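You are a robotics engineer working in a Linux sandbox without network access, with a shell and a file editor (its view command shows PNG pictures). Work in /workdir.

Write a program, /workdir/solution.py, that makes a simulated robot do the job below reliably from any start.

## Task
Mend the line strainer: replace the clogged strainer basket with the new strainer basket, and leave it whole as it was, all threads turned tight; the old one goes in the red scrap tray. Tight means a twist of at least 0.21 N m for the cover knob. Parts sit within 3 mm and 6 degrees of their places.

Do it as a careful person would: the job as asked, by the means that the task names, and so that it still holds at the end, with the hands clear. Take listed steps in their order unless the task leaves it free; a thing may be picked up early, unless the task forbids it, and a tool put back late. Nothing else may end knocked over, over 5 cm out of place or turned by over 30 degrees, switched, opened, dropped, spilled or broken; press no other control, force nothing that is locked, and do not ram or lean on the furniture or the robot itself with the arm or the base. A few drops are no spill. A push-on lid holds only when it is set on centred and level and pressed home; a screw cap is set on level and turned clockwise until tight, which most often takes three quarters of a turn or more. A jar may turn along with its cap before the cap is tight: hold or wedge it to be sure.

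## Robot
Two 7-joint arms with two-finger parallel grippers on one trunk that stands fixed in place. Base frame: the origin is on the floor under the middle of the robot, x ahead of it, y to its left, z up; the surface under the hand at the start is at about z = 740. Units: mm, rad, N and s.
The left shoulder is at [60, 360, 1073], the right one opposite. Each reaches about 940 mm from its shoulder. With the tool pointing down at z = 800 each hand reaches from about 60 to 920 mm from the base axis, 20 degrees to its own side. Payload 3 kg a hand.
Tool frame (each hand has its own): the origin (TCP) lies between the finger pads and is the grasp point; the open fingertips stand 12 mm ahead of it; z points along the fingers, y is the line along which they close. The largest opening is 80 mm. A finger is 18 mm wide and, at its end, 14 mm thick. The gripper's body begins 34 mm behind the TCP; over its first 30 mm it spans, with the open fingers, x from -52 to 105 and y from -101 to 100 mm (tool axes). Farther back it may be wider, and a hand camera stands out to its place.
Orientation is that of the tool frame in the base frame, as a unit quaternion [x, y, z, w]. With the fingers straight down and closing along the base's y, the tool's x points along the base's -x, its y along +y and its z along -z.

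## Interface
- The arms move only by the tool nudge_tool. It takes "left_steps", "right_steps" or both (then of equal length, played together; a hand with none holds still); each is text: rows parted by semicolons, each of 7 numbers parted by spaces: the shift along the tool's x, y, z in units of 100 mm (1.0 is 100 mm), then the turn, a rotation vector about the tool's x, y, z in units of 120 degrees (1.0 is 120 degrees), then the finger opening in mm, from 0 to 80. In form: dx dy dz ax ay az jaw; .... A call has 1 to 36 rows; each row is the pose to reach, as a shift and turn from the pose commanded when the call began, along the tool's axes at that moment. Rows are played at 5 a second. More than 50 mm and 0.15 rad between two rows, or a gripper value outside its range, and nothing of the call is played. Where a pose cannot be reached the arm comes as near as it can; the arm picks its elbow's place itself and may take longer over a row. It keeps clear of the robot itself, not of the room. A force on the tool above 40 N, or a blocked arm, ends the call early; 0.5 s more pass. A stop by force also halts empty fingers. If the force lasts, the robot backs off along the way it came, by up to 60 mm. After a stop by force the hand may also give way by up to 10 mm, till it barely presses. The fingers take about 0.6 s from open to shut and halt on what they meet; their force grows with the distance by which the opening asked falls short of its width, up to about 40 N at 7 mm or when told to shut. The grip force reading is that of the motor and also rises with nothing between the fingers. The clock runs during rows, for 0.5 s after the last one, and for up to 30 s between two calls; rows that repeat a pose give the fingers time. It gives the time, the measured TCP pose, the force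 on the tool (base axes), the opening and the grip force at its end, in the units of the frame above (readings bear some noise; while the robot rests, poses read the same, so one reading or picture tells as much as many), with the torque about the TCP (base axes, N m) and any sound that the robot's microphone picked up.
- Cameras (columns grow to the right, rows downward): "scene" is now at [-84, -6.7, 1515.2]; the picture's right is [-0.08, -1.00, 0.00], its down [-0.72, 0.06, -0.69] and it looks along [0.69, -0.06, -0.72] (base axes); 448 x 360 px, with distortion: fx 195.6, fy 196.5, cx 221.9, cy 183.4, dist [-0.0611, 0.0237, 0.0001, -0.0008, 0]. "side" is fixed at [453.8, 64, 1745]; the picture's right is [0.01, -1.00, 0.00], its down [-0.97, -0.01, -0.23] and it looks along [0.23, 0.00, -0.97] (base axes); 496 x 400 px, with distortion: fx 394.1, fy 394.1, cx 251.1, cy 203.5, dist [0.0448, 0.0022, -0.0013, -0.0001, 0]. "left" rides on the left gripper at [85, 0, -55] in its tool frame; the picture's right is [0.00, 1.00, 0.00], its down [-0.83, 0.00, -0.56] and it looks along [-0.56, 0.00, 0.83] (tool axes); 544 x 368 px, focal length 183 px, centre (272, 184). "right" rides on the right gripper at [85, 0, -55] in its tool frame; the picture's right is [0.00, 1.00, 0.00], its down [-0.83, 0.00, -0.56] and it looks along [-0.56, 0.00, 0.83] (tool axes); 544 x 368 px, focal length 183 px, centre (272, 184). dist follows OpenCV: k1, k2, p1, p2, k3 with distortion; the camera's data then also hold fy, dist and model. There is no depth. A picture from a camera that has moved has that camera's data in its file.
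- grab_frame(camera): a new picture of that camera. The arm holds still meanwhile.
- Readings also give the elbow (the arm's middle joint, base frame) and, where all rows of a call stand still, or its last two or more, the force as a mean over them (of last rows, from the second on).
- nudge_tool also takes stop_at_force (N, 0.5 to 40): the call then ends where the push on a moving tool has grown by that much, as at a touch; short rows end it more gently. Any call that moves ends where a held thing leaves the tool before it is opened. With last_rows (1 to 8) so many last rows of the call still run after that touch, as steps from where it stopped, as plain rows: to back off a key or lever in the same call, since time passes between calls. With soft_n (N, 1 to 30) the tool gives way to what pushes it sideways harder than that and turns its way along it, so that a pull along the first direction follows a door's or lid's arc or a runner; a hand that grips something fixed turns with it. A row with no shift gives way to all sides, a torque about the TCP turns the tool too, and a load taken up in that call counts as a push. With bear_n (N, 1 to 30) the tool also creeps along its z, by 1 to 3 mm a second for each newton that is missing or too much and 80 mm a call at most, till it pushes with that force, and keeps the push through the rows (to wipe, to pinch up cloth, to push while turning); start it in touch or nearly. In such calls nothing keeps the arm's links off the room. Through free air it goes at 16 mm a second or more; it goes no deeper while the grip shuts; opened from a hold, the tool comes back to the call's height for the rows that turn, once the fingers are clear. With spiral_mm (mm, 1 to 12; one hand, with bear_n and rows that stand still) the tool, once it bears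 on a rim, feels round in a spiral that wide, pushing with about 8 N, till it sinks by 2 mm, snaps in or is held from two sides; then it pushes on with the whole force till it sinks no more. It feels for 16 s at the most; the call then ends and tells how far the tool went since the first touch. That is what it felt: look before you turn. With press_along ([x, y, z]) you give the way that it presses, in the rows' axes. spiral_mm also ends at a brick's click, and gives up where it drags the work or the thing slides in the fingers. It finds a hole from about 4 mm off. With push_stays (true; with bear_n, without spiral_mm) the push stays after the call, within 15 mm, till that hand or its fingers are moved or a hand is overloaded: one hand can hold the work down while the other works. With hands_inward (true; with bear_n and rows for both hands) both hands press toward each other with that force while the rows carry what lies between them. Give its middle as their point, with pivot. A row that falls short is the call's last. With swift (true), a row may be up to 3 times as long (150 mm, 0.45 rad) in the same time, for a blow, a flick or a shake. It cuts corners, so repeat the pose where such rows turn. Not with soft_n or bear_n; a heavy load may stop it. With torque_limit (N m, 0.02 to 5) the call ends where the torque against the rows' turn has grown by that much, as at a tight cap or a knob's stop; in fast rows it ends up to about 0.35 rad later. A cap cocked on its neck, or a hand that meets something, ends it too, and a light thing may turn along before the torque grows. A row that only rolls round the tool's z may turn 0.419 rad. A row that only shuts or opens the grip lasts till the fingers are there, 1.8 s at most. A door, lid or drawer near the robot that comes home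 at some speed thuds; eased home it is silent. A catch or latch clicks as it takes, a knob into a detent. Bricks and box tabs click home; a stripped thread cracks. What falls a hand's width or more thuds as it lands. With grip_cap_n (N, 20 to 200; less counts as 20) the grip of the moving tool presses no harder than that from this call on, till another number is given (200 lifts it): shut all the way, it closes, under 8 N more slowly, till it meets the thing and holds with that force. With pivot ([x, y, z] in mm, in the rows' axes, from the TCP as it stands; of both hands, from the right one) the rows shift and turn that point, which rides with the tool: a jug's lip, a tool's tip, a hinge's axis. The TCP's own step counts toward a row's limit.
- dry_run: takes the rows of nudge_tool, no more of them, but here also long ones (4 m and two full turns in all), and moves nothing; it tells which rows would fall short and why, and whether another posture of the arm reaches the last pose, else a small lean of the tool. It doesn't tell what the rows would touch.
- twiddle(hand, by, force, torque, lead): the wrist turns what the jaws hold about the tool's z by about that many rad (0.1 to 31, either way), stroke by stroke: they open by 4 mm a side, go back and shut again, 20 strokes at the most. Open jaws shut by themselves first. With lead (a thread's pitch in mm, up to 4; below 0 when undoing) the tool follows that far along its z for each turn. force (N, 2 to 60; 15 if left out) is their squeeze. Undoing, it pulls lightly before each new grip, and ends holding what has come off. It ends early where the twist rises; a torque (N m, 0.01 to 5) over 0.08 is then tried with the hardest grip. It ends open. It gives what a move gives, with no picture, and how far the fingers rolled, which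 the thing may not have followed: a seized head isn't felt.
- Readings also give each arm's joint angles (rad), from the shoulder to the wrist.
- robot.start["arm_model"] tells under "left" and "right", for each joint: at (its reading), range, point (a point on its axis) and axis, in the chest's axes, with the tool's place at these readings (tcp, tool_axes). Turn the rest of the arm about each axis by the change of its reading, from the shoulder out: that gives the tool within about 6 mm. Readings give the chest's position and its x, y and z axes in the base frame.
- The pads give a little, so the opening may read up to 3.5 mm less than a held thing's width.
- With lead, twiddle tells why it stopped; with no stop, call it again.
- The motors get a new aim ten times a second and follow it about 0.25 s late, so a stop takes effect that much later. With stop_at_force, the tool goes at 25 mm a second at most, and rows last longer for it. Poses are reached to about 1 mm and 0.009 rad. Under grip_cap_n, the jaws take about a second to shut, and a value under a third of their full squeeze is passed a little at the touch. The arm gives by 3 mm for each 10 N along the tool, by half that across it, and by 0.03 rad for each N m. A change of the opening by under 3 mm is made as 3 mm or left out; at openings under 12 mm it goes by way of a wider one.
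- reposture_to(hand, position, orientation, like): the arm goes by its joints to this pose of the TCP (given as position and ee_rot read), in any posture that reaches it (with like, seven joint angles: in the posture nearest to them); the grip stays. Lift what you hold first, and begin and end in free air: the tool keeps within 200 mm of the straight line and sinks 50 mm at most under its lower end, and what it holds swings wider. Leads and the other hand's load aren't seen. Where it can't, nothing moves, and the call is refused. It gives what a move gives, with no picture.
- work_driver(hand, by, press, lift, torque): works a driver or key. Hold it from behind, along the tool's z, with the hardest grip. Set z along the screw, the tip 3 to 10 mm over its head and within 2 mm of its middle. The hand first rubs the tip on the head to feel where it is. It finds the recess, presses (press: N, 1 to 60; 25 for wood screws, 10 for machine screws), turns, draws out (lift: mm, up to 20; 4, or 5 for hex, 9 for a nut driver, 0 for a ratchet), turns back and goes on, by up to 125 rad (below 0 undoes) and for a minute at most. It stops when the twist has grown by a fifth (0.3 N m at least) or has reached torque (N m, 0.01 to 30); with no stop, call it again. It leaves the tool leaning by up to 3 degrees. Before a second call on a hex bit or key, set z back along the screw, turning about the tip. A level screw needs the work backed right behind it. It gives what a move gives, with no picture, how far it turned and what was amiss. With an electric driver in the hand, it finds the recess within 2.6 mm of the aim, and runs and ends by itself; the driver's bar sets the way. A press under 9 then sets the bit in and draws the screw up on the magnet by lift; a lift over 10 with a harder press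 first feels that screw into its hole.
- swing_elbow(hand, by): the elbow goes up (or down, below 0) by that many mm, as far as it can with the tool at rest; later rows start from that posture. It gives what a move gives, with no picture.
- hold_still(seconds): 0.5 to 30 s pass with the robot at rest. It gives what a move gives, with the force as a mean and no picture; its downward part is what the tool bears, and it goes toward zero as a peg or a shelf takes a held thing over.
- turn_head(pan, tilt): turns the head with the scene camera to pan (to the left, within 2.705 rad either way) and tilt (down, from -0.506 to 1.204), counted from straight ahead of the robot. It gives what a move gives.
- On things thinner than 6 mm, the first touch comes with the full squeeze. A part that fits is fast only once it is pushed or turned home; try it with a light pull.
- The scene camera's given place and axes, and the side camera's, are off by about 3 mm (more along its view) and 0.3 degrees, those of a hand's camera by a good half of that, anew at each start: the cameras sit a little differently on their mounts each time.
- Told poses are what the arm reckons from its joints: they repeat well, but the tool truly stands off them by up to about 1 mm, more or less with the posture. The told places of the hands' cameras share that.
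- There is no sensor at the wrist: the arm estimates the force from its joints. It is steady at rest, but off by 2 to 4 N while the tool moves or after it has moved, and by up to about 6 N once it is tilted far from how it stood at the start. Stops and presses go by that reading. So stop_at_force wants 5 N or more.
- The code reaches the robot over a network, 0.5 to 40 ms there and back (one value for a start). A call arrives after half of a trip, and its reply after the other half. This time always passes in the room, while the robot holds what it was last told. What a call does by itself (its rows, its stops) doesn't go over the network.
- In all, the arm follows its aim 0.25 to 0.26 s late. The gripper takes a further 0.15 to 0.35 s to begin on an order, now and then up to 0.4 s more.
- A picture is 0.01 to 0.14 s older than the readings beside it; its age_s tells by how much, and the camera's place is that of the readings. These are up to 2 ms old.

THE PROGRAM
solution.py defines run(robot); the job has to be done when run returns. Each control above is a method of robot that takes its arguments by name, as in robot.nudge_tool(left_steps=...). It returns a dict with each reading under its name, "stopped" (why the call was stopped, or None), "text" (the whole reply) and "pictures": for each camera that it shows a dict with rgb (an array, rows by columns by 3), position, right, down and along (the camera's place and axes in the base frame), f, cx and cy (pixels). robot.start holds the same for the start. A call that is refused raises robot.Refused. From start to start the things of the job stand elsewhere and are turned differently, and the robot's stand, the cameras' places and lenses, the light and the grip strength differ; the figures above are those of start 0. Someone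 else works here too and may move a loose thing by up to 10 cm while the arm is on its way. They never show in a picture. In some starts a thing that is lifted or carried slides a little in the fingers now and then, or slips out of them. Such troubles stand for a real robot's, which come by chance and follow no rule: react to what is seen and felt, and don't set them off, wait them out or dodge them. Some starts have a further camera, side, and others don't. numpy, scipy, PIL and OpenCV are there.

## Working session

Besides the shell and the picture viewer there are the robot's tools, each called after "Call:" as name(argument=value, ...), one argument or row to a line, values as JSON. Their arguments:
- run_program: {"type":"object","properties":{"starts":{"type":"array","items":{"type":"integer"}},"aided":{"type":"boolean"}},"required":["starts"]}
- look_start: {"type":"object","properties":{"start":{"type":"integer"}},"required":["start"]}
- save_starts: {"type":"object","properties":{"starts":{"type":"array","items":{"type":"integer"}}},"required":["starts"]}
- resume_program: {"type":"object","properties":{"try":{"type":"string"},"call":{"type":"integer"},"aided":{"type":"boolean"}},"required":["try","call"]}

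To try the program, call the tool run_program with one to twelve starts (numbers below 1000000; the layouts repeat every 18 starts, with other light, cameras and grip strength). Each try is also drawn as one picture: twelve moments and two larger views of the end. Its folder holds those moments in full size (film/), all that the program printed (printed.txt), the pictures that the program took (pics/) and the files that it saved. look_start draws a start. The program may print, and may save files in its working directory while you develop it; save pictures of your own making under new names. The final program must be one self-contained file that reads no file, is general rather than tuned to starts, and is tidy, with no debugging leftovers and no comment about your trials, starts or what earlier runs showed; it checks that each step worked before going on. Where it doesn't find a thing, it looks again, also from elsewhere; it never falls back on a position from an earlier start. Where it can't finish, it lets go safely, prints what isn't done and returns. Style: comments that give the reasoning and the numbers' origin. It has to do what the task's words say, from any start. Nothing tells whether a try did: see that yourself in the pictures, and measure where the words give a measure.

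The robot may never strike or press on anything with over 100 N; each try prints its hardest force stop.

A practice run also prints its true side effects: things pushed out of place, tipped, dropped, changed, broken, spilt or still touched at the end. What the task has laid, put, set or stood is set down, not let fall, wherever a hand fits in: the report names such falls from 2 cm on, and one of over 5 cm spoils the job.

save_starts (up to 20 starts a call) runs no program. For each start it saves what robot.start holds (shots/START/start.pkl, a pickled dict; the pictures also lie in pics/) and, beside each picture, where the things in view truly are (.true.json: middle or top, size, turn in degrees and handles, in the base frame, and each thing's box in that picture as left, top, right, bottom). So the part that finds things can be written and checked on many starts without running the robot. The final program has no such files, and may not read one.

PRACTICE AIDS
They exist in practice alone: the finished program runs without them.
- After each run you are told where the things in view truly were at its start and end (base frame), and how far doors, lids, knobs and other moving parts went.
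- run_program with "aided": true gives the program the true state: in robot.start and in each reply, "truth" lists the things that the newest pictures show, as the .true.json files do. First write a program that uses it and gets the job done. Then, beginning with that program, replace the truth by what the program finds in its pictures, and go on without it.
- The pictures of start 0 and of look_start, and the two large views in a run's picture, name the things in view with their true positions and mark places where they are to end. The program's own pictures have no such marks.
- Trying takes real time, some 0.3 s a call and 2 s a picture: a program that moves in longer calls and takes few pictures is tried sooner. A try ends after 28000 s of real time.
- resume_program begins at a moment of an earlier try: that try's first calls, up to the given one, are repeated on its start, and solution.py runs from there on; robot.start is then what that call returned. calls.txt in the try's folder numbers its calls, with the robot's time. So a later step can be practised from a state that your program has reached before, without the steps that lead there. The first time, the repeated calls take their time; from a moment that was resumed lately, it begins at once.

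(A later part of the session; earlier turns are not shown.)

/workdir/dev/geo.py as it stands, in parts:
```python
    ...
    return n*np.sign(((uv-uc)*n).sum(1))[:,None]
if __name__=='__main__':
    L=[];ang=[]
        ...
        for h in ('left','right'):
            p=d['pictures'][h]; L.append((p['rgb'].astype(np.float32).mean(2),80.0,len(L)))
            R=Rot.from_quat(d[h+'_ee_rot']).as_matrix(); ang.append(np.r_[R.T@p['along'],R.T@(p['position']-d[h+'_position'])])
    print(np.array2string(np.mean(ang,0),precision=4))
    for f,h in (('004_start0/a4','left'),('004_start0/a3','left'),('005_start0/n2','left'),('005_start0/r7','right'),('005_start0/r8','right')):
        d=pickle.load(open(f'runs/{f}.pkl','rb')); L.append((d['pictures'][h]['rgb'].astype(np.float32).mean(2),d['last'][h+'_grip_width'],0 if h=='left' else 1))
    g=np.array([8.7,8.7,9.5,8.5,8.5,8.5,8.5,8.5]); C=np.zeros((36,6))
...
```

```bash
cd /workdir; cat > dev/p0_head.py <<'E'
import math

import cv2
import numpy as np
from scipy.spatial import ConvexHull
from scipy.spatial.transform import Rotation

UP = np.array([0.0, 0.0, 1.0])


def turn(vector):
    """Rotation matrix of a rotation vector."""
    return cv2.Rodrigues(np.array(vector, float))[0]


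def wrap(angle, period=2 * math.pi):
    return (angle + period / 2) % period - period / 2


def unit(vector):
    return vector / (np.linalg.norm(vector, axis=-1, keepdims=True) + 1e-9)


class Pose:
    """A place (mm) and the axes that go with it, as the columns of R."""

    def __init__(self, p, R=None):
        self.p = np.array(p, float)
        self.R = np.eye(3) if R is None else np.array(R, float)

    def __call__(self, points):
        return np.asarray(points, float) @ self.R.T + self.p

    def local(self, points):
        return (np.asarray(points, float) - self.p) @ self.R

    def __matmul__(self, other):
        return Pose(self(other.p), self.R @ other.R)

    def inverse(self):
        return Pose(-self.p @ self.R, self.R.T)

    def moved(self, shift):
        return Pose(self.p + shift, self.R)

    @property
    def yaw(self):
        return math.atan2(self.R[1, 0], self.R[0, 0])

    @property
    def tilt(self):
        return math.acos(np.clip(self.R[2, 2], -1, 1))


def standing(p, yaw=0.0):
    return Pose(p, turn(UP * yaw))
E
cat > dev/p1_shape.py <<'E'


# ---------------------------------------------------------------------------
# Shapes: what the parts look like
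# ---------------------------------------------------------------------------

# How an edge shows: weights on the change of (R, G, B) from inside to outside.
# Bare steel mirrors its surroundings, so its edges may go either way (EITHER).
DARK, LIGHT, BLUE, RED, RUST, EITHER = range(6)
EDGE_WEIGHTS = np.array([[1, 1, 1], [-1, -1, -1], [2, 0, -2], [-2, 2, 0],
                         [-1.5, 0, 1.5], [1, 1, 1]], np.float32) / 3


def ring(radius, z, x=0.0, y=0.0, n=32):
    a = np.arange(n) * 2 * math.pi / n
    return np.column_stack([x + radius * np.cos(a), y + radius * np.sin(a), np.full(n, z)])


def lathe(*profile, **where):
    """Corners of a round body given by (radius, z) pairs."""
    return np.vstack([ring(r, z, **where) for r, z in profile])


def box(xs, ys, zs):
    return np.array([(x, y, z) for x in xs for y in ys for z in zs], float)


class Shape:
    """Convex solids, whose outlines show as edges and which hide what lies behind
    them, and closed marks (rims, holes) on them. Each comes as (points, edge
    kind, pixels between samples); a solid of kind None only hides."""

    def __init__(self, solids, marks=()):
        self.solids, self.marks = list(solids), list(marks)
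        self.points = np.vstack([s[0] for s in self.solids])
        self.faces = [np.unique(ConvexHull(s[0]).equations.round(4), axis=0) for s in self.solids]

    def hides(self, eye, points, margin=-0.6):
        """Which points (shape's frame) lie behind the solids, grown by margin."""
        hidden = np.zeros(len(points), bool)
        for faces in self.faces:
            room = margin - faces[:, 3] - faces[:, :3] @ eye
            rate = (points - eye) @ faces[:, :3].T
            at = room / np.where(abs(rate) < 1e-9, 1e-9, rate)
            enter = np.where(rate < 0, at, 0).max(1)
            leave = np.where(rate >= 0, at, 1).min(1)
            hidden |= enter < np.minimum(leave, 1)
        return hidden

    def edges(self, pose, view):
        """Samples of the visible edges: points (shape's frame), outward
        directions in the picture and edge kinds."""
        points, normals, kinds = [np.zeros((0, 3))], [np.zeros((0, 2))], [np.zeros(0, int)]
        for corners, kind, spacing in self.solids + self.marks:
            if kind is None:
                continue
            uv, depth = view.project(pose(corners))
            if depth.min() < 15:
                continue
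            loop = cv2.convexHull(uv.astype(np.float32), returnPoints=False)[:, 0]
            loop = np.r_[loop, loop[0]]
            step = np.diff(uv[loop], axis=0)
            run = np.r_[0, np.cumsum(np.linalg.norm(step, axis=1))]
            count = int(np.clip(run[-1] / spacing, 8, 400))
            at = np.interp((np.arange(count) + 0.5) * run[-1] / count, run, np.arange(len(run)))
            i, part = at.astype(int), (at % 1)[:, None]
            points.append(corners[loop[i]] * (1 - part) + corners[loop[i + 1]] * part)
            normals.append(unit(step[i] @ [[0, -1], [1, 0]]))
            kinds.append(np.full(count, kind))
        points, normals, kinds = np.vstack(points), np.vstack(normals), np.concatenate(kinds)
        seen = view.shows(pose(points)) & ~self.hides(pose.local(view.eye.p), points)
        return points[seen], normals[seen], kinds[seen]
E
cat > dev/p2_view.py <<'E'


# ---------------------------------------------------------------------------
# Pictures, and fitting shapes to them
# ---------------------------------------------------------------------------

# The hand camera in the tool frame, from the robot's data (axes: right, down, along).
MOUNT = Pose([85, 0, -54.5], [[0, -0.8269, -0.5623], [1, 0, 0], [0, -0.5623, 0.8269]])
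CONTRAST = 0.06   # least step of an edge, as a share of the brightness; grain gives about 0.02


def finger_outlines(jaw):
    """The two fingers as convex corner sets in the tool frame: pad, then shank."""
    outlines = []
    for side in (1, -1):
        pad = box((-9, 9), (jaw / 2, jaw / 2 + 14.5), (-6, 11))
        shank = np.vstack([box((-9, 9), (jaw / 2 + 7, jaw / 2 + 16), (-5,)),
                           box((-11, 11), (jaw / 2 + 11, jaw / 2 + 32), (-24,)),
                           box((-11, 11), (jaw / 2 + 9, jaw / 2 + 34), (-36,))])
        outlines += [pad * [1, side, 1], shank * [1, side, 1]]
    return outlines


class View:
    """A hand camera's picture. `mount` is where that camera really sits in the
    tool frame; `screens` are (shape, pose) pairs of things that hide others."""

    def __init__(self, picture, jaw, mount, screens=()):
        u, _, vt = np.linalg.svd(np.column_stack([picture[k] for k in ("right", "down", "along")]))
        self.tool = Pose(picture["position"], u @ vt) @ MOUNT.inverse()
        self.rgb = np.asarray(picture["rgb"], np.float32)
        self.f = picture["f"]
        self.centre = np.array([picture["cx"], picture["cy"]]) - 0.5   # array indices count from pixel middles
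        self.jaw, self.screens = jaw, list(screens)
        self.smooth = cv2.GaussianBlur(self.rgb, (0, 0), 0.6)
        self.level = cv2.GaussianBlur(self.rgb.mean(2), (0, 0), 3) + 12
        self._slopes = None
        self.set_mount(mount)

    def set_mount(self, mount):
        self.eye = self.tool @ mount
        # Pixels where the fingers or the gripper's body stand before the scene.
        self.own = np.zeros(self.rgb.shape[:2], np.uint8)
        for corners in finger_outlines(self.jaw):
            self.paint(self.own, self.tool(corners))
        self.own[int(self.project(self.tool([[20, 0, -36]]))[0][0, 1]):] = 1
        self.own = cv2.dilate(self.own, np.ones((5, 5), np.uint8))
        self.own[:4] = self.own[:, :4] = self.own[:, -4:] = 1

    def project(self, points):
        q = self.eye.local(points)
        return self.f * q[..., :2] / np.maximum(q[..., 2:], 1) + self.centre, q[..., 2]

    def paint(self, mask, corners):
        uv, depth = self.project(corners)
        if depth.min() > 5:
            cv2.fillConvexPoly(mask, cv2.convexHull(uv.round().astype(np.int32)), 1)

    def on_level(self, uv, z):
        """Where the rays through these pixels meet the height z."""
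        uv = np.atleast_2d(uv)
        rays = np.column_stack([(uv - self.centre) / self.f, np.ones(len(uv))]) @ self.eye.R.T
        return self.eye.p + rays * ((z - self.eye.p[2]) / np.minimum(rays[:, 2], -1e-3))[:, None]

    def pixels(self, uv):
        """Nearest (rows, columns), kept inside the picture."""
        h, w = self.own.shape
        return (np.clip(uv[..., 1] + 0.5, 0, h - 1).astype(int),
                np.clip(uv[..., 0] + 0.5, 0, w - 1).astype(int))

    def shows(self, points):
        seen = self.own[self.pixels(self.project(points)[0])] == 0
        for shape, pose in self.screens:
            seen &= ~shape.hides(pose.local(self.eye.p), pose.local(points), margin=0.5)
        return seen

    def find_edges(self, uv, normals, kinds, reach):
        """Look along each normal, `reach` pixels either way, for the best edge of
        its kind. Gives its distance (to a fraction of a pixel) and contrast."""
        s = np.arange(-reach - 1.75, reach + 1.76, 0.25)
        line = uv[:, None] + normals[:, None] * s[:, None]
        aside = (normals @ [[0, 0.8], [-0.8, 0]])[:, None]
        colour = sum(cv2.remap(self.smooth, (line + k * aside).astype(np.float32), None, cv2.INTER_LINEAR,
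                               borderMode=cv2.BORDER_REPLICATE) for k in (-1, 0, 1)) / 3
        value = np.einsum("nsc,nc->ns", colour, EDGE_WEIGHTS[kinds])
        step, s = value[:, 8:] - value[:, :-8], s[4:-4]
        step = np.where((kinds == EITHER)[:, None], abs(step), step) / self.level[self.pixels(uv)][:, None]
        # Among edges that are all clear the nearer one wins, not the stronger one.
        peak = (step[:, 3:-3] >= step[:, 2:-4]) & (step[:, 3:-3] >= step[:, 4:-2])
        merit = np.sqrt(np.maximum(step[:, 3:-3], 0)) * peak * np.exp(-0.5 * (s[3:-3] / (0.8 * reach)) ** 2)
        i, rows = merit.argmax(1) + 3, np.arange(len(uv))
        top = np.maximum(step[rows[:, None], i[:, None] + np.arange(-3, 4)] - 0.6 * step[rows, i][:, None], 1e-9)
        return s[i] + 0.25 * top @ np.arange(-3, 4) / top.sum(1), step[rows, i] * (merit.max(1) > 0)

    def edge_support(self, uv, normals, kinds):
        """How well edges of these kinds and directions lie near these pixels, 0 to 1."""
        if self._slopes is None:
            soft = cv2.GaussianBlur(self.rgb, (0, 0), 1.1) @ EDGE_WEIGHTS.T / self.level[..., None]
            self._slopes = [cv2.Sobel(soft, -1, *d) / 8 for d in ((1, 0), (0, 1))]
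        at = self.pixels(uv) + (kinds,)
        gx, gy = self._slopes[0][at], self._slopes[1][at]
        across = gx * normals[:, 0] + gy * normals[:, 1]
        along = gx * normals[:, 1] - gy * normals[:, 0]
        strength = np.where(kinds == EITHER, abs(across), across) - 1.5 * abs(along)
        return np.clip(strength / (0.5 * CONTRAST), 0, 1)


def pad_edges(jaw):
    """Points on the borders of the dark finger pads, directions along those
    borders, and a point inside the pad, in the tool frame. The sizes are measured
    from hand-camera pictures; y counts outward from the pad's face."""
    borders = [((8.5, 2.5, 10.1), (8.5, 7.7, 10.1)), ((8.5, 9.24, 8.6), (8.5, 9.4, -3.6)),
               ((5.5, 8.11, -5.07), (-6.5, 8.11, -5.07)), ((-8.5, 2, -5.07), (-8.5, 6.6, -5.07))]
    points, along, inside = [], [], []
    for side in (1, -1):
        for ends in borders:
            a, b = (np.add(ends, [0, jaw / 2, 0])) * [1, side, 1]
            points.append(np.linspace(a, b, 8))
            along.append(np.tile(b - a, (8, 1)))
            inside.append(np.tile([0, side * (jaw / 2 + 4), 0], (8, 1)))
    return np.vstack(points), np.vstack(along), np.vstack(inside)


def edge_rows(view, points, normals, motions):
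    """Pixels that each point moves along its normal, for each of the motions."""
    uv = view.project(points)[0]
    return np.column_stack([((view.project(points + 1e-3 * m)[0] - uv) * normals).sum(1) / 1e-3 for m in motions])


def robust_step(rows, offsets, weights, scale, prior, pull):
    """Least squares that ignores stray edges (Cauchy weights), with a prior."""
    step = np.zeros(rows.shape[1])
    for widen in (4, 2, 1, 1):
        w = weights / (1 + ((offsets - rows @ step) / (scale * widen)) ** 2) ** 2
        step = np.linalg.solve(rows.T @ (rows * w[:, None]) + np.diag(prior), rows.T @ (w * offsets) + prior * pull)
    return step


def calibrate(views):
    """Where the camera really sits on its hand, from the finger pads in its pictures.
    The pads lie at the grasp point, so the error vanishes just where it matters.
    Gives the mount and the share of the pads' edges that agree with it."""
    spread = np.array([1, 1, 1.8, 0.003, 0.003, 0.003])   # how far the mounts are said to be off (mm, rad)
    total, mount, agree = np.zeros(6), MOUNT, 0.0
    for reach in (8, 6, 4, 2.5, 2, 2):
        rows, offsets, weights = [], [], []
        for view in views:
            view.eye = view.tool @ mount
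            points, along, inside = pad_edges(view.jaw)
            uv, ahead, within = (view.project(view.tool(p))[0] for p in (points, points + 1e-3 * along, inside))
            normals = unit((ahead - uv) @ [[0, -1], [1, 0]])
            normals *= np.sign(((uv - within) * normals).sum(1))[:, None]
            offset, contrast = view.find_edges(uv, normals, np.full(len(uv), DARK), reach)
            points, axes = view.tool(points), view.eye.R.T
            motions = [-a for a in axes] + [-np.cross(a, points - view.eye.p) for a in axes]
            rows.append(edge_rows(view, points, normals, motions))
            offsets.append(offset)
            weights.append(contrast > 4 * CONTRAST)
        rows, offsets, weights = np.vstack(rows), np.concatenate(offsets), np.concatenate(weights)
        total += robust_step(rows, offsets, weights / 0.3 ** 2, reach / 4, 1 / spread ** 2, -total)
        mount = MOUNT @ Pose(total[:3], turn(total[3:]))
        agree = np.mean(weights & (abs(offsets) < 0.6))
    return mount, agree


def fit(shape, pose, views, freedom, reaches=(5, 3, 2, 1.5, 1.5), axes=np.eye(3), pivot=None):
    """Move a shape until its edges lie on those in the views. `freedom` says how far
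    it may be from `pose`: three shifts (mm) along and three turns (rad) about `axes`,
    0 where it is known. Gives the pose and the share of its edges that were found."""
    free = np.flatnonzero(freedom)
    prior, total, share = 1 / np.array(freedom, float)[free] ** 2, np.zeros(6), 0.0
    for reach in reaches:
        centre = pose.p if pivot is None else pivot
        rows, offsets, weights = [], [], []
        for view in views:
            points, normals, kinds = shape.edges(pose, view)
            if len(points):
                points = pose(points)
                offset, contrast = view.find_edges(view.project(points)[0], normals, kinds, reach)
                motions = [axes[:, k] if k < 3 else np.cross(axes[:, k - 3], points - centre) for k in free]
                rows.append(edge_rows(view, points, normals, motions))
                offsets.append(offset)
                weights.append(np.clip(contrast / CONTRAST - 0.5, 0, 2) / 2)
        if sum(map(len, offsets)) < 15:
            return pose, 0.0
        rows, offsets, weights = np.vstack(rows), np.concatenate(offsets), np.concatenate(weights)
        step = np.zeros(6)
        step[free] = robust_step(rows, offsets, weights, reach / 2.5, prior, -total[free])
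        total += step
        share = np.mean((weights > 0.25) & (abs(offsets - rows @ step[free]) < 0.9))
        spin = turn(axes @ step[3:])
        pose = Pose(centre + spin @ (pose.p - centre) + axes @ step[:3], spin @ pose.R)
    return pose, share
E
cat > dev/t_dims.py <<'E'
import pickle,sys
from PIL import Image
for f in ('p0_head','p1_shape','p2_view'): exec(open(f'/workdir/dev/{f}.py').read())
np.set_printoptions(precision=2,suppress=True,linewidth=180)
def load(f,mounts=None):
    d=pickle.load(open(f'runs/{f}.pkl','rb')); h=list(d['pictures'])[0]
    return View(d['pictures'][h],d['last'][h+'_grip_width'],mounts[h] if mounts else MOUNT)
M={}
for h,fs in (('left',['004_start0/a4','004_start0/a3']),('right',['005_start0/r7','005_start0/r8'])):
    M[h],ag=calibrate([load(f) for f in fs]); print(h,MOUNT.local(M[h].p),ag)
def draw(v,items,k=4,half=(75,55),at=None):
    g=(255*(v.rgb/255.)**0.7).astype(np.uint8); im=cv2.resize(g,None,fx=k,fy=k,interpolation=cv2.INTER_CUBIC)
    for sh,po in items:
        P,n,kd=sh.edges(po,v); uv=v.project(po(P))[0]
        for q in uv: cv2.circle(im,tuple(((q+0.5)*k-0.5).round().astype(int)),1,(0,255,0),-1)
    c=v.project(np.array(at if at is not None else items[0][1](items[0][0].points.mean(0))))[0]
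    im=np.pad(im,((600,600),(600,600),(0,0))); x,y=(c*k).astype(int)+600
    return im[y-half[1]*k:y+half[1]*k,x-half[0]*k:x+half[0]*k]
def dims(build,g,items,freedom,names=None):
    """items: [(pose,[views])]; alternate pose fits and shape steps"""
    g=np.array(g,float); poses=[p for p,_ in items]
    for reach in (3,3,2,2,1.5,1.5,1.5):
        sh=build(*g); J=[];O=[];W=[]; free=np.flatnonzero(freedom); nf=len(free)
        alt=[build(*(g+0.02*np.eye(len(g))[i])) for i in range(len(g))]
        allp=lambda s:np.vstack([a[0] for a in s.solids+s.marks]); V=allp(sh)
        for k,(po,(_,vs)) in enumerate(zip(poses,items)):
            for v in vs:
                P,n,kd=sh.edges(po,v); off,c=v.find_edges(v.project(po(P))[0],n,kd,reach)
                D=np.linalg.norm(P[:,None]-V[None],axis=2); i=D.argmin(1)
                # second corner: the one most in line beyond P
                d1=unit(P-V[i]); cs=(unit(V[None]-P[:,None])*d1[:,None]).sum(2)-1e-5*D; j=cs.argmax(1)
                u=(D[np.arange(len(P)),i]/(D[np.arange(len(P)),i]+D[np.arange(len(P)),j]+1e-9))[:,None]
                mot=[(((allp(a)-V)[i]*(1-u)+(allp(a)-V)[j]*u)/0.02)@po.R.T for a in alt]
                mp=[np.eye(3)[q] if q<3 else np.cross(np.eye(3)[q-3],po(P)-po.p) for q in free]
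                r=edge_rows(v,po(P),n,mot+mp); row=np.zeros((len(P),len(g)+nf*len(items))); row[:,:len(g)]=r[:,:len(g)]; row[:,len(g)+nf*k:len(g)+nf*(k+1)]=r[:,len(g):]
                J.append(row);O.append(off);W.append(np.clip(c/CONTRAST-.5,0,2)/2)
        J,O,W=np.vstack(J),np.concatenate(O),np.concatenate(W)
        st=robust_step(J,O,W,reach/2.5,np.r_[np.ones(len(g))*.5,np.tile(1/np.array(freedom,float)[free]**2,len(items))],0)
        g+=st[:len(g)]
        for k in range(len(items)):
            s=np.zeros(6); s[free]=st[len(g)+nf*k:len(g)+nf*(k+1)]; poses[k]=Pose(poses[k].p+s[:3],turn(s[3:])@poses[k].R)
    print(dict(zip(build.__code__.co_varnames,g.round(2).tolist())),'inl %.2f'%np.mean((W>.25)&(abs(O)<.9)),[ (p.p,round(p.yaw*57.3,2)) for p in poses])
    return build(*g),poses
def knob(r=16,z0=6,z1=17,rt=15):
    return Shape([(lathe((r-1,z0-1),(r,z0),(r,z1),(rt,18)),DARK,2)])
def hull2(a,b,z): return np.vstack([ring(a,z),ring(b,z,x=58,n=20),ring(b,z,x=-58,n=20)])
def cover(a=29,b=13,t=7,rb=16,rl=17.2,zl0=27,zl1=30,rt=14,hole=3.5):
    return Shape([(np.vstack([hull2(a,b,0),hull2(a,b,t)]),EITHER,2),(lathe((rb,t),(rb,zl0)),EITHER,2),(lathe((rl,zl0),(rl,zl1),(rt,34)),EITHER,2)],
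       [(ring(rt,34),EITHER,2),(ring(hole,t,x=58,n=16),DARK,1),(ring(hole,t,x=-58,n=16),DARK,1)])
def basket(r=20,rr=21,z0=64,z1=70,ri=18,rs=7,zs=72,zc=97,rt=5.5):
    return Shape([(lathe((r,0),(r,z0)),EITHER,2),(lathe((rr,z0),(rr,z1)),EITHER,2),(lathe((rs,zs),(rs,zc),(rt,99)),EITHER,2)],[(ring(ri,z1),DARK,2)])
def housing(px=75,py=55,pz=6,rb=29,r1=28,r0=24.5,ax=71,ay=13,az0=80,az1=92,rs=3,zs=118):
    return Shape([(box((-px,px),(-py,py),(0,pz)),BLUE,3),(lathe((rb,6),(rb,95.5)),None,2),(box((-ax,ax),(-ay,ay),(az0,az1)),EITHER,3),
      (box((-78,0),(-11,11),(20,44)),None,3),(box((0,78),(-11,11),(55,78)),None,3),
      (lathe((rs,az1),(rs,zs),x=58,n=12),EITHER,2),(lathe((rs,az1),(rs,zs),x=-58,n=12),EITHER,2)],[(ring(r1,96),RED,2)])
if __name__=='__main__':
    L=lambda *fs:[load(f,M) for f in fs]; ims=[]
    vs=L('004_start0/a3','004_start0/a2','004_start0/a4','005_start0/n3'); sh,po=dims(knob,[16,6,17,15],[(standing([640,279.5,740]),vs)],[5,5,0,0,0,0]); ims+=[draw(v,[(sh,po[0])]) for v in vs[:2]]
    vs=L('005_start0/n1','005_start0/n3','005_start0/n2','005_start0/n0'); sh,po=dims(basket,[20,21,64,70,18,7,72,97,5.5],[(standing([595,159,740]),vs)],[5,5,0,0,0,0]); ims+=[draw(v,[(sh,po[0])]) for v in vs[1:2]]
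    vs=L('004_start0/c8','004_start0/c7','005_start0/n1','005_start0/n0'); sh,po=dims(cover,[29,13,7,16,17.2,27,30,14,3.5],[(standing([739.3,299.4,740],1.571),vs)],[5,5,0,0,0,.1]); ims+=[draw(v,[(sh,po[0])]) for v in vs[:2]]
    vs=L('005_start0/r8','005_start0/n7','004_start0/b2','005_start0/r7','005_start0/n0','005_start0/r2','005_start0/n6'); sh,po=dims(housing,[75,55,6,29,28,24.5,71,13,80,92,3,118],[(standing([719.5,50,740],1.571),vs)],[5,5,0,0,0,.1]); ims+=[draw(v,[(sh,po[0])],k=3,half=(100,74))[:440] for v in vs[:1]]
    Image.fromarray(np.vstack([np.hstack(ims[:3]),np.hstack(ims[3:6])])).save('v/a.png')
E
time python3 dev/t_dims.py
```

```text
left [ 0.25 -0.47 -1.81] 1.0
right [0.06 0.78 0.02] 1.0
{'r': 16.17, 'z0': 6.75, 'z1': 16.82, 'rt': 14.63} inl 0.93 [(array([640.98, 280.95, 740.  ]), 0.0)]
{'r': 21.72, 'rr': 21.37, 'z0': 63.13, 'z1': 68.42, 'ri': 19.19, 'rs': 7.12, 'zs': 68.84, 'zc': 95.77, 'rt': 3.45} inl 0.67 [(array([597.25, 160.6 , 740.  ]), 0.0)]
{'a': 29.22, 'b': 13.08, 't': 6.9, 'rb': 16.73, 'rl': 16.99, 'zl0': 26.55, 'zl1': 31.08, 'rt': 12.73, 'hole': 3.38} inl 0.68 [(array([739.72, 300.66, 740.  ]), 89.85)]
{'px': 73.56, 'py': 53.59, 'pz': 11.85, 'rb': 28.2, 'r1': 28.08, 'r0': 24.5, 'ax': 70.61, 'ay': 11.91, 'az0': 77.99, 'az1': 94.44, 'rs': 1.68, 'zs': 117.68} inl 0.61 [(array([720.19,  50.91, 740.  ]), 89.94)]
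real	0m2.932s
user	0m2.730s
sys	0m0.286s
```

View /workdir/v/a.png

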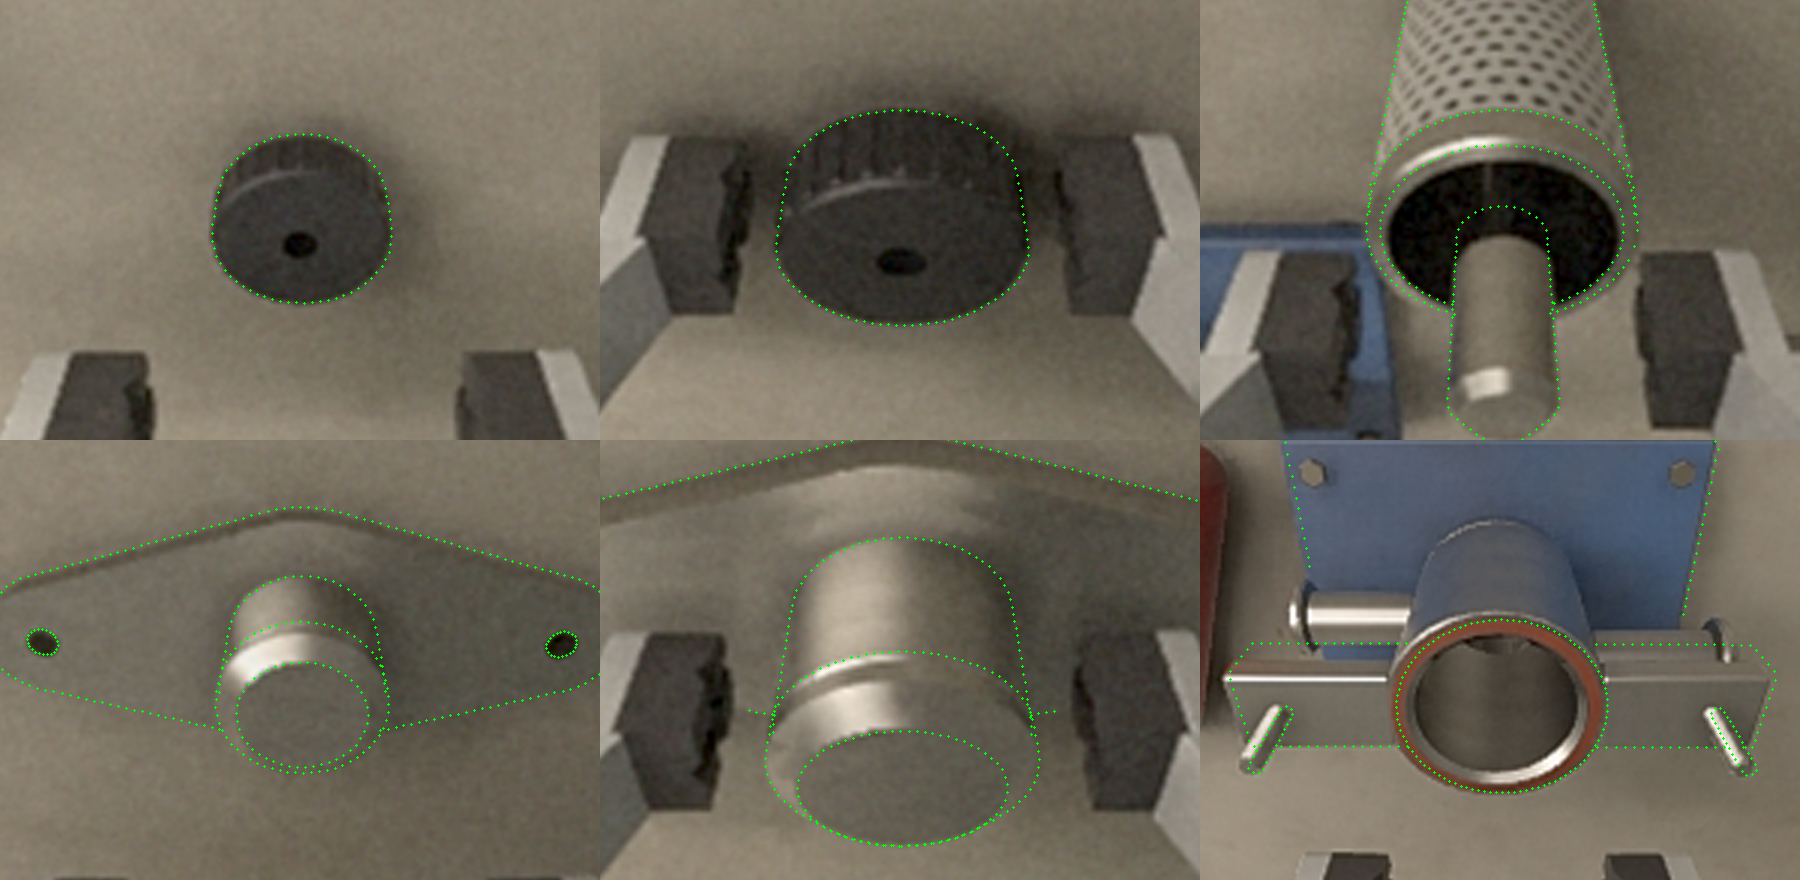

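```bash
cd /workdir; cat > dev/t1.py <<'E'
exec(open('dev/t_dims.py').read().split("if __name__")[0])
import glob
for h in ('left','right'):
    D=[]
    for f in sorted(glob.glob('runs/00[3-6]*/*.pkl')):
        d=pickle.load(open(f,'rb'))
        if h not in d['pictures']: continue
        v=View(d['pictures'][h],40,MOUNT); R=Rotation.from_quat(d['last'][h+'_ee_rot']).as_matrix()
        D.append(np.r_[R.T@(v.tool.p-d['last'][h+'_position']),Rotation.from_matrix(R.T@v.tool.R).as_rotvec()*57.3,math.atan2(-R[0,1],R[1,1])])
    D=np.array(D); print(h,D.mean(0),D.std(0)); print(D[abs(D[:,6])>.5][:6])
D=[]
for s in range(18):
    d=pickle.load(open(f'shots/{s}/start.pkl','rb'))
    for h in ('left','right'):
        v=View(d['pictures'][h],40,MOUNT); R=Rotation.from_quat(d[h+'_ee_rot']).as_matrix()
        D.append(np.r_[R.T@(v.tool.p-d[h+'_position']),Rotation.from_matrix(R.T@v.tool.R).as_rotvec()*57.3])
print(np.mean(D,0),np.std(D,0)); print(np.array(D)[:6])
E
python3 dev/t1.py
```

```text
left [ 0.25 -0.47 -1.81] 1.0
right [0.06 0.78 0.02] 1.0
left [-0.34  0.64 -0.03  0.03 -0.03  0.05  0.29] [0.35 0.67 0.17 0.05 0.04 0.03 0.89]
[[-0.98 -0.61 -0.02  0.14 -0.01  0.09  1.76]
 [-0.67 -0.25  0.33 -0.03  0.04  0.04  1.76]
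 [-1.15 -0.5   0.02 -0.02  0.03  0.07  1.76]
 [-1.09  0.01 -0.08 -0.07 -0.01  0.1   1.4 ]
 [-0.83 -0.18  0.06  0.11 -0.06  0.08  1.4 ]
 [-1.09 -0.19 -0.02  0.03 -0.07 -0.04  1.41]]
right [-0.36 -0.52 -0.24 -0.01 -0.06  0.04  0.  ] [0.19 0.12 0.15 0.03 0.03 0.02 0.  ]
[]
[-0.03  0.07  0.07  0.01 -0.    0.03] [0.89 0.66 0.26 0.05 0.06 0.05]
[[-0.38  1.03 -0.14  0.01 -0.09  0.04]
 [-0.35 -0.5  -0.39  0.   -0.06  0.07]
 [ 1.48  0.61  0.46 -0.02  0.09  0.01]
 [-0.77  0.19 -0.26 -0.02  0.03  0.02]
 [-1.24 -0.01  0.39 -0.02  0.06 -0.02]
 [ 0.39 -0.82 -0.07  0.    0.09  0.08]]
```

```bash
cd /workdir; python3 - <<'E'
s=open('dev/p2_view.py').read()
s=s.replace('''    def __init__(self, picture, jaw, mount, screens=()):
        u, _, vt = np.linalg.svd(np.column_stack([picture[k] for k in ("right", "down", "along")]))
        self.tool = Pose(picture["position"], u @ vt) @ MOUNT.inverse()
''','''    def __init__(self, picture, tcp, jaw, mount, screens=()):
        # The place is the arm's own reading, by which it is also steered; the axes
        # come with the picture, which gives them to more digits.
        u, _, vt = np.linalg.svd(np.column_stack([picture[k] for k in ("right", "down", "along")]))
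        self.tool = Pose(tcp, u @ vt @ MOUNT.R.T)
''')
open('dev/p2_view.py','w').write(s)
s=open('dev/t_dims.py').read()
s=s.replace("View(d['pictures'][h],d['last'][h+'_grip_width']","View(d['pictures'][h],d['last'][h+'_position'],d['last'][h+'_grip_width']")
open('dev/t_dims.py','w').write(s)
E
cat > dev/t2.py <<'E'
exec(open('dev/t_dims.py').read().split("if __name__")[0])
L=lambda *fs:[load(f,M) for f in fs]; ims=[]
def basket(r=21,z1=70,ri=18,rs=7,zs=73,zc=97,rt=5.5,rb=20):
    return Shape([(lathe((rb,0),(r,z1-8),(r,z1-1),(r-1,z1)),EITHER,2),(lathe((rs,zs),(rs,zc),(rt,99)),EITHER,2)],[(ring(ri,z1),DARK,2)])
def housing(px=75,py=55,pz=6,r1=28,r0=24.5,ax=70,ay=12,az0=82,az1=94):
    return Shape([(box((-px,px),(-py,py),(0,pz)),BLUE,3),(lathe((29,6),(29,95.5)),None,2),(box((-ax,ax),(-ay,ay),(az0,az1)),EITHER,3),
      (box((0,78),(-11,11),(20,44)),None,3),(box((-78,0),(-11,11),(55,78)),None,3),
      (lathe((3,az1),(3,118),x=58,n=12),None,2),(lathe((3,az1),(3,118),x=-58,n=12),None,2)],[(ring(r1,96),RED,2),(ring(r0,96),BLUE,2)])
vs=L('005_start0/n1','005_start0/n3','005_start0/n2','005_start0/n0'); v2=L('005_start0/r7'); v3=L('005_start0/r5','005_start0/r4')
sh,po=dims(basket,[21,70,18,7,73,97,5.5,20],[(standing([595,159,740]),vs),(standing([704,-139,744]),v2),(standing([703.8,-137.5,874.5]),v3[:1])],[1,1,0,0,0,0]); ims+=[draw(vs[1],[(sh,po[0])],k=4,half=(75,75)),draw(v2[0],[(sh,po[1])],k=6,half=(50,50)),draw(v3[0],[(sh,po[2])],k=4,half=(75,75))]
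vs=L('005_start0/r8','005_start0/n7','004_start0/b2','005_start0/r7','005_start0/n0','005_start0/r2','005_start0/n6','004_start0/b1'); sh,po=dims(housing,[75,55,6,28,24.5,70,12,82,94],[(standing([719.5,50,740],-1.571),vs)],[5,5,0,0,0,.1]); ims+=[draw(v,[(sh,po[0])],k=3,half=(100,75)) for v in (vs[0],vs[5],vs[4])]
Image.fromarray(np.vstack([np.hstack(ims[:3]),np.hstack(ims[3:6])])).save('v/a.png')
vs=L('004_start0/a3','004_start0/a2','004_start0/a4','005_start0/n3'); sh,po=dims(knob,[16,6,17,15],[(standing([640,279.5,740]),vs)],[5,5,0,0,0,0])
vs=L('004_start0/c8','004_start0/c7','005_start0/n1','005_start0/n0'); sh,po=dims(cover,[29,13,7,16,17.2,27,30,14,3.5],[(standing([739.3,299.4,740],1.571),vs)],[5,5,0,0,0,.1])
E
python3 dev/t2.py
```

```text
left [ 0.25 -0.47 -1.81] 1.0
right [0.06 0.78 0.02] 1.0
{'r': 21.46, 'z1': 68.02, 'ri': 18.41, 'rs': 7.09, 'zs': 75.31, 'zc': 96.09, 'rt': 3.66, 'rb': 21.48} inl 0.71 [(array([596.54, 159.56, 740.  ]), 0.0), (array([ 706.63, -139.14,  744.  ]), 0.0), (array([ 705.34, -137.27,  874.5 ]), 0.0)]
{'px': 73.34, 'py': 53.39, 'pz': 12.32, 'r1': 28.12, 'r0': 24.87, 'ax': 70.2, 'ay': 11.14, 'az0': 81.83, 'az1': 95.1} inl 0.76 [(array([719.74,  50.07, 740.  ]), -89.89)]
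{'r': 16.22, 'z0': 6.62, 'z1': 16.65, 'rt': 14.44} inl 0.93 [(array([640.84, 279.94, 740.  ]), 0.0)]
{'a': 29.62, 'b': 13.23, 't': 6.42, 'rb': 16.52, 'rl': 16.74, 'zl0': 27.31, 'zl1': 31.03, 'rt': 12.02, 'hole': 3.4} inl 0.59 [(array([739.42, 299.77, 740.  ]), 89.81)]
```

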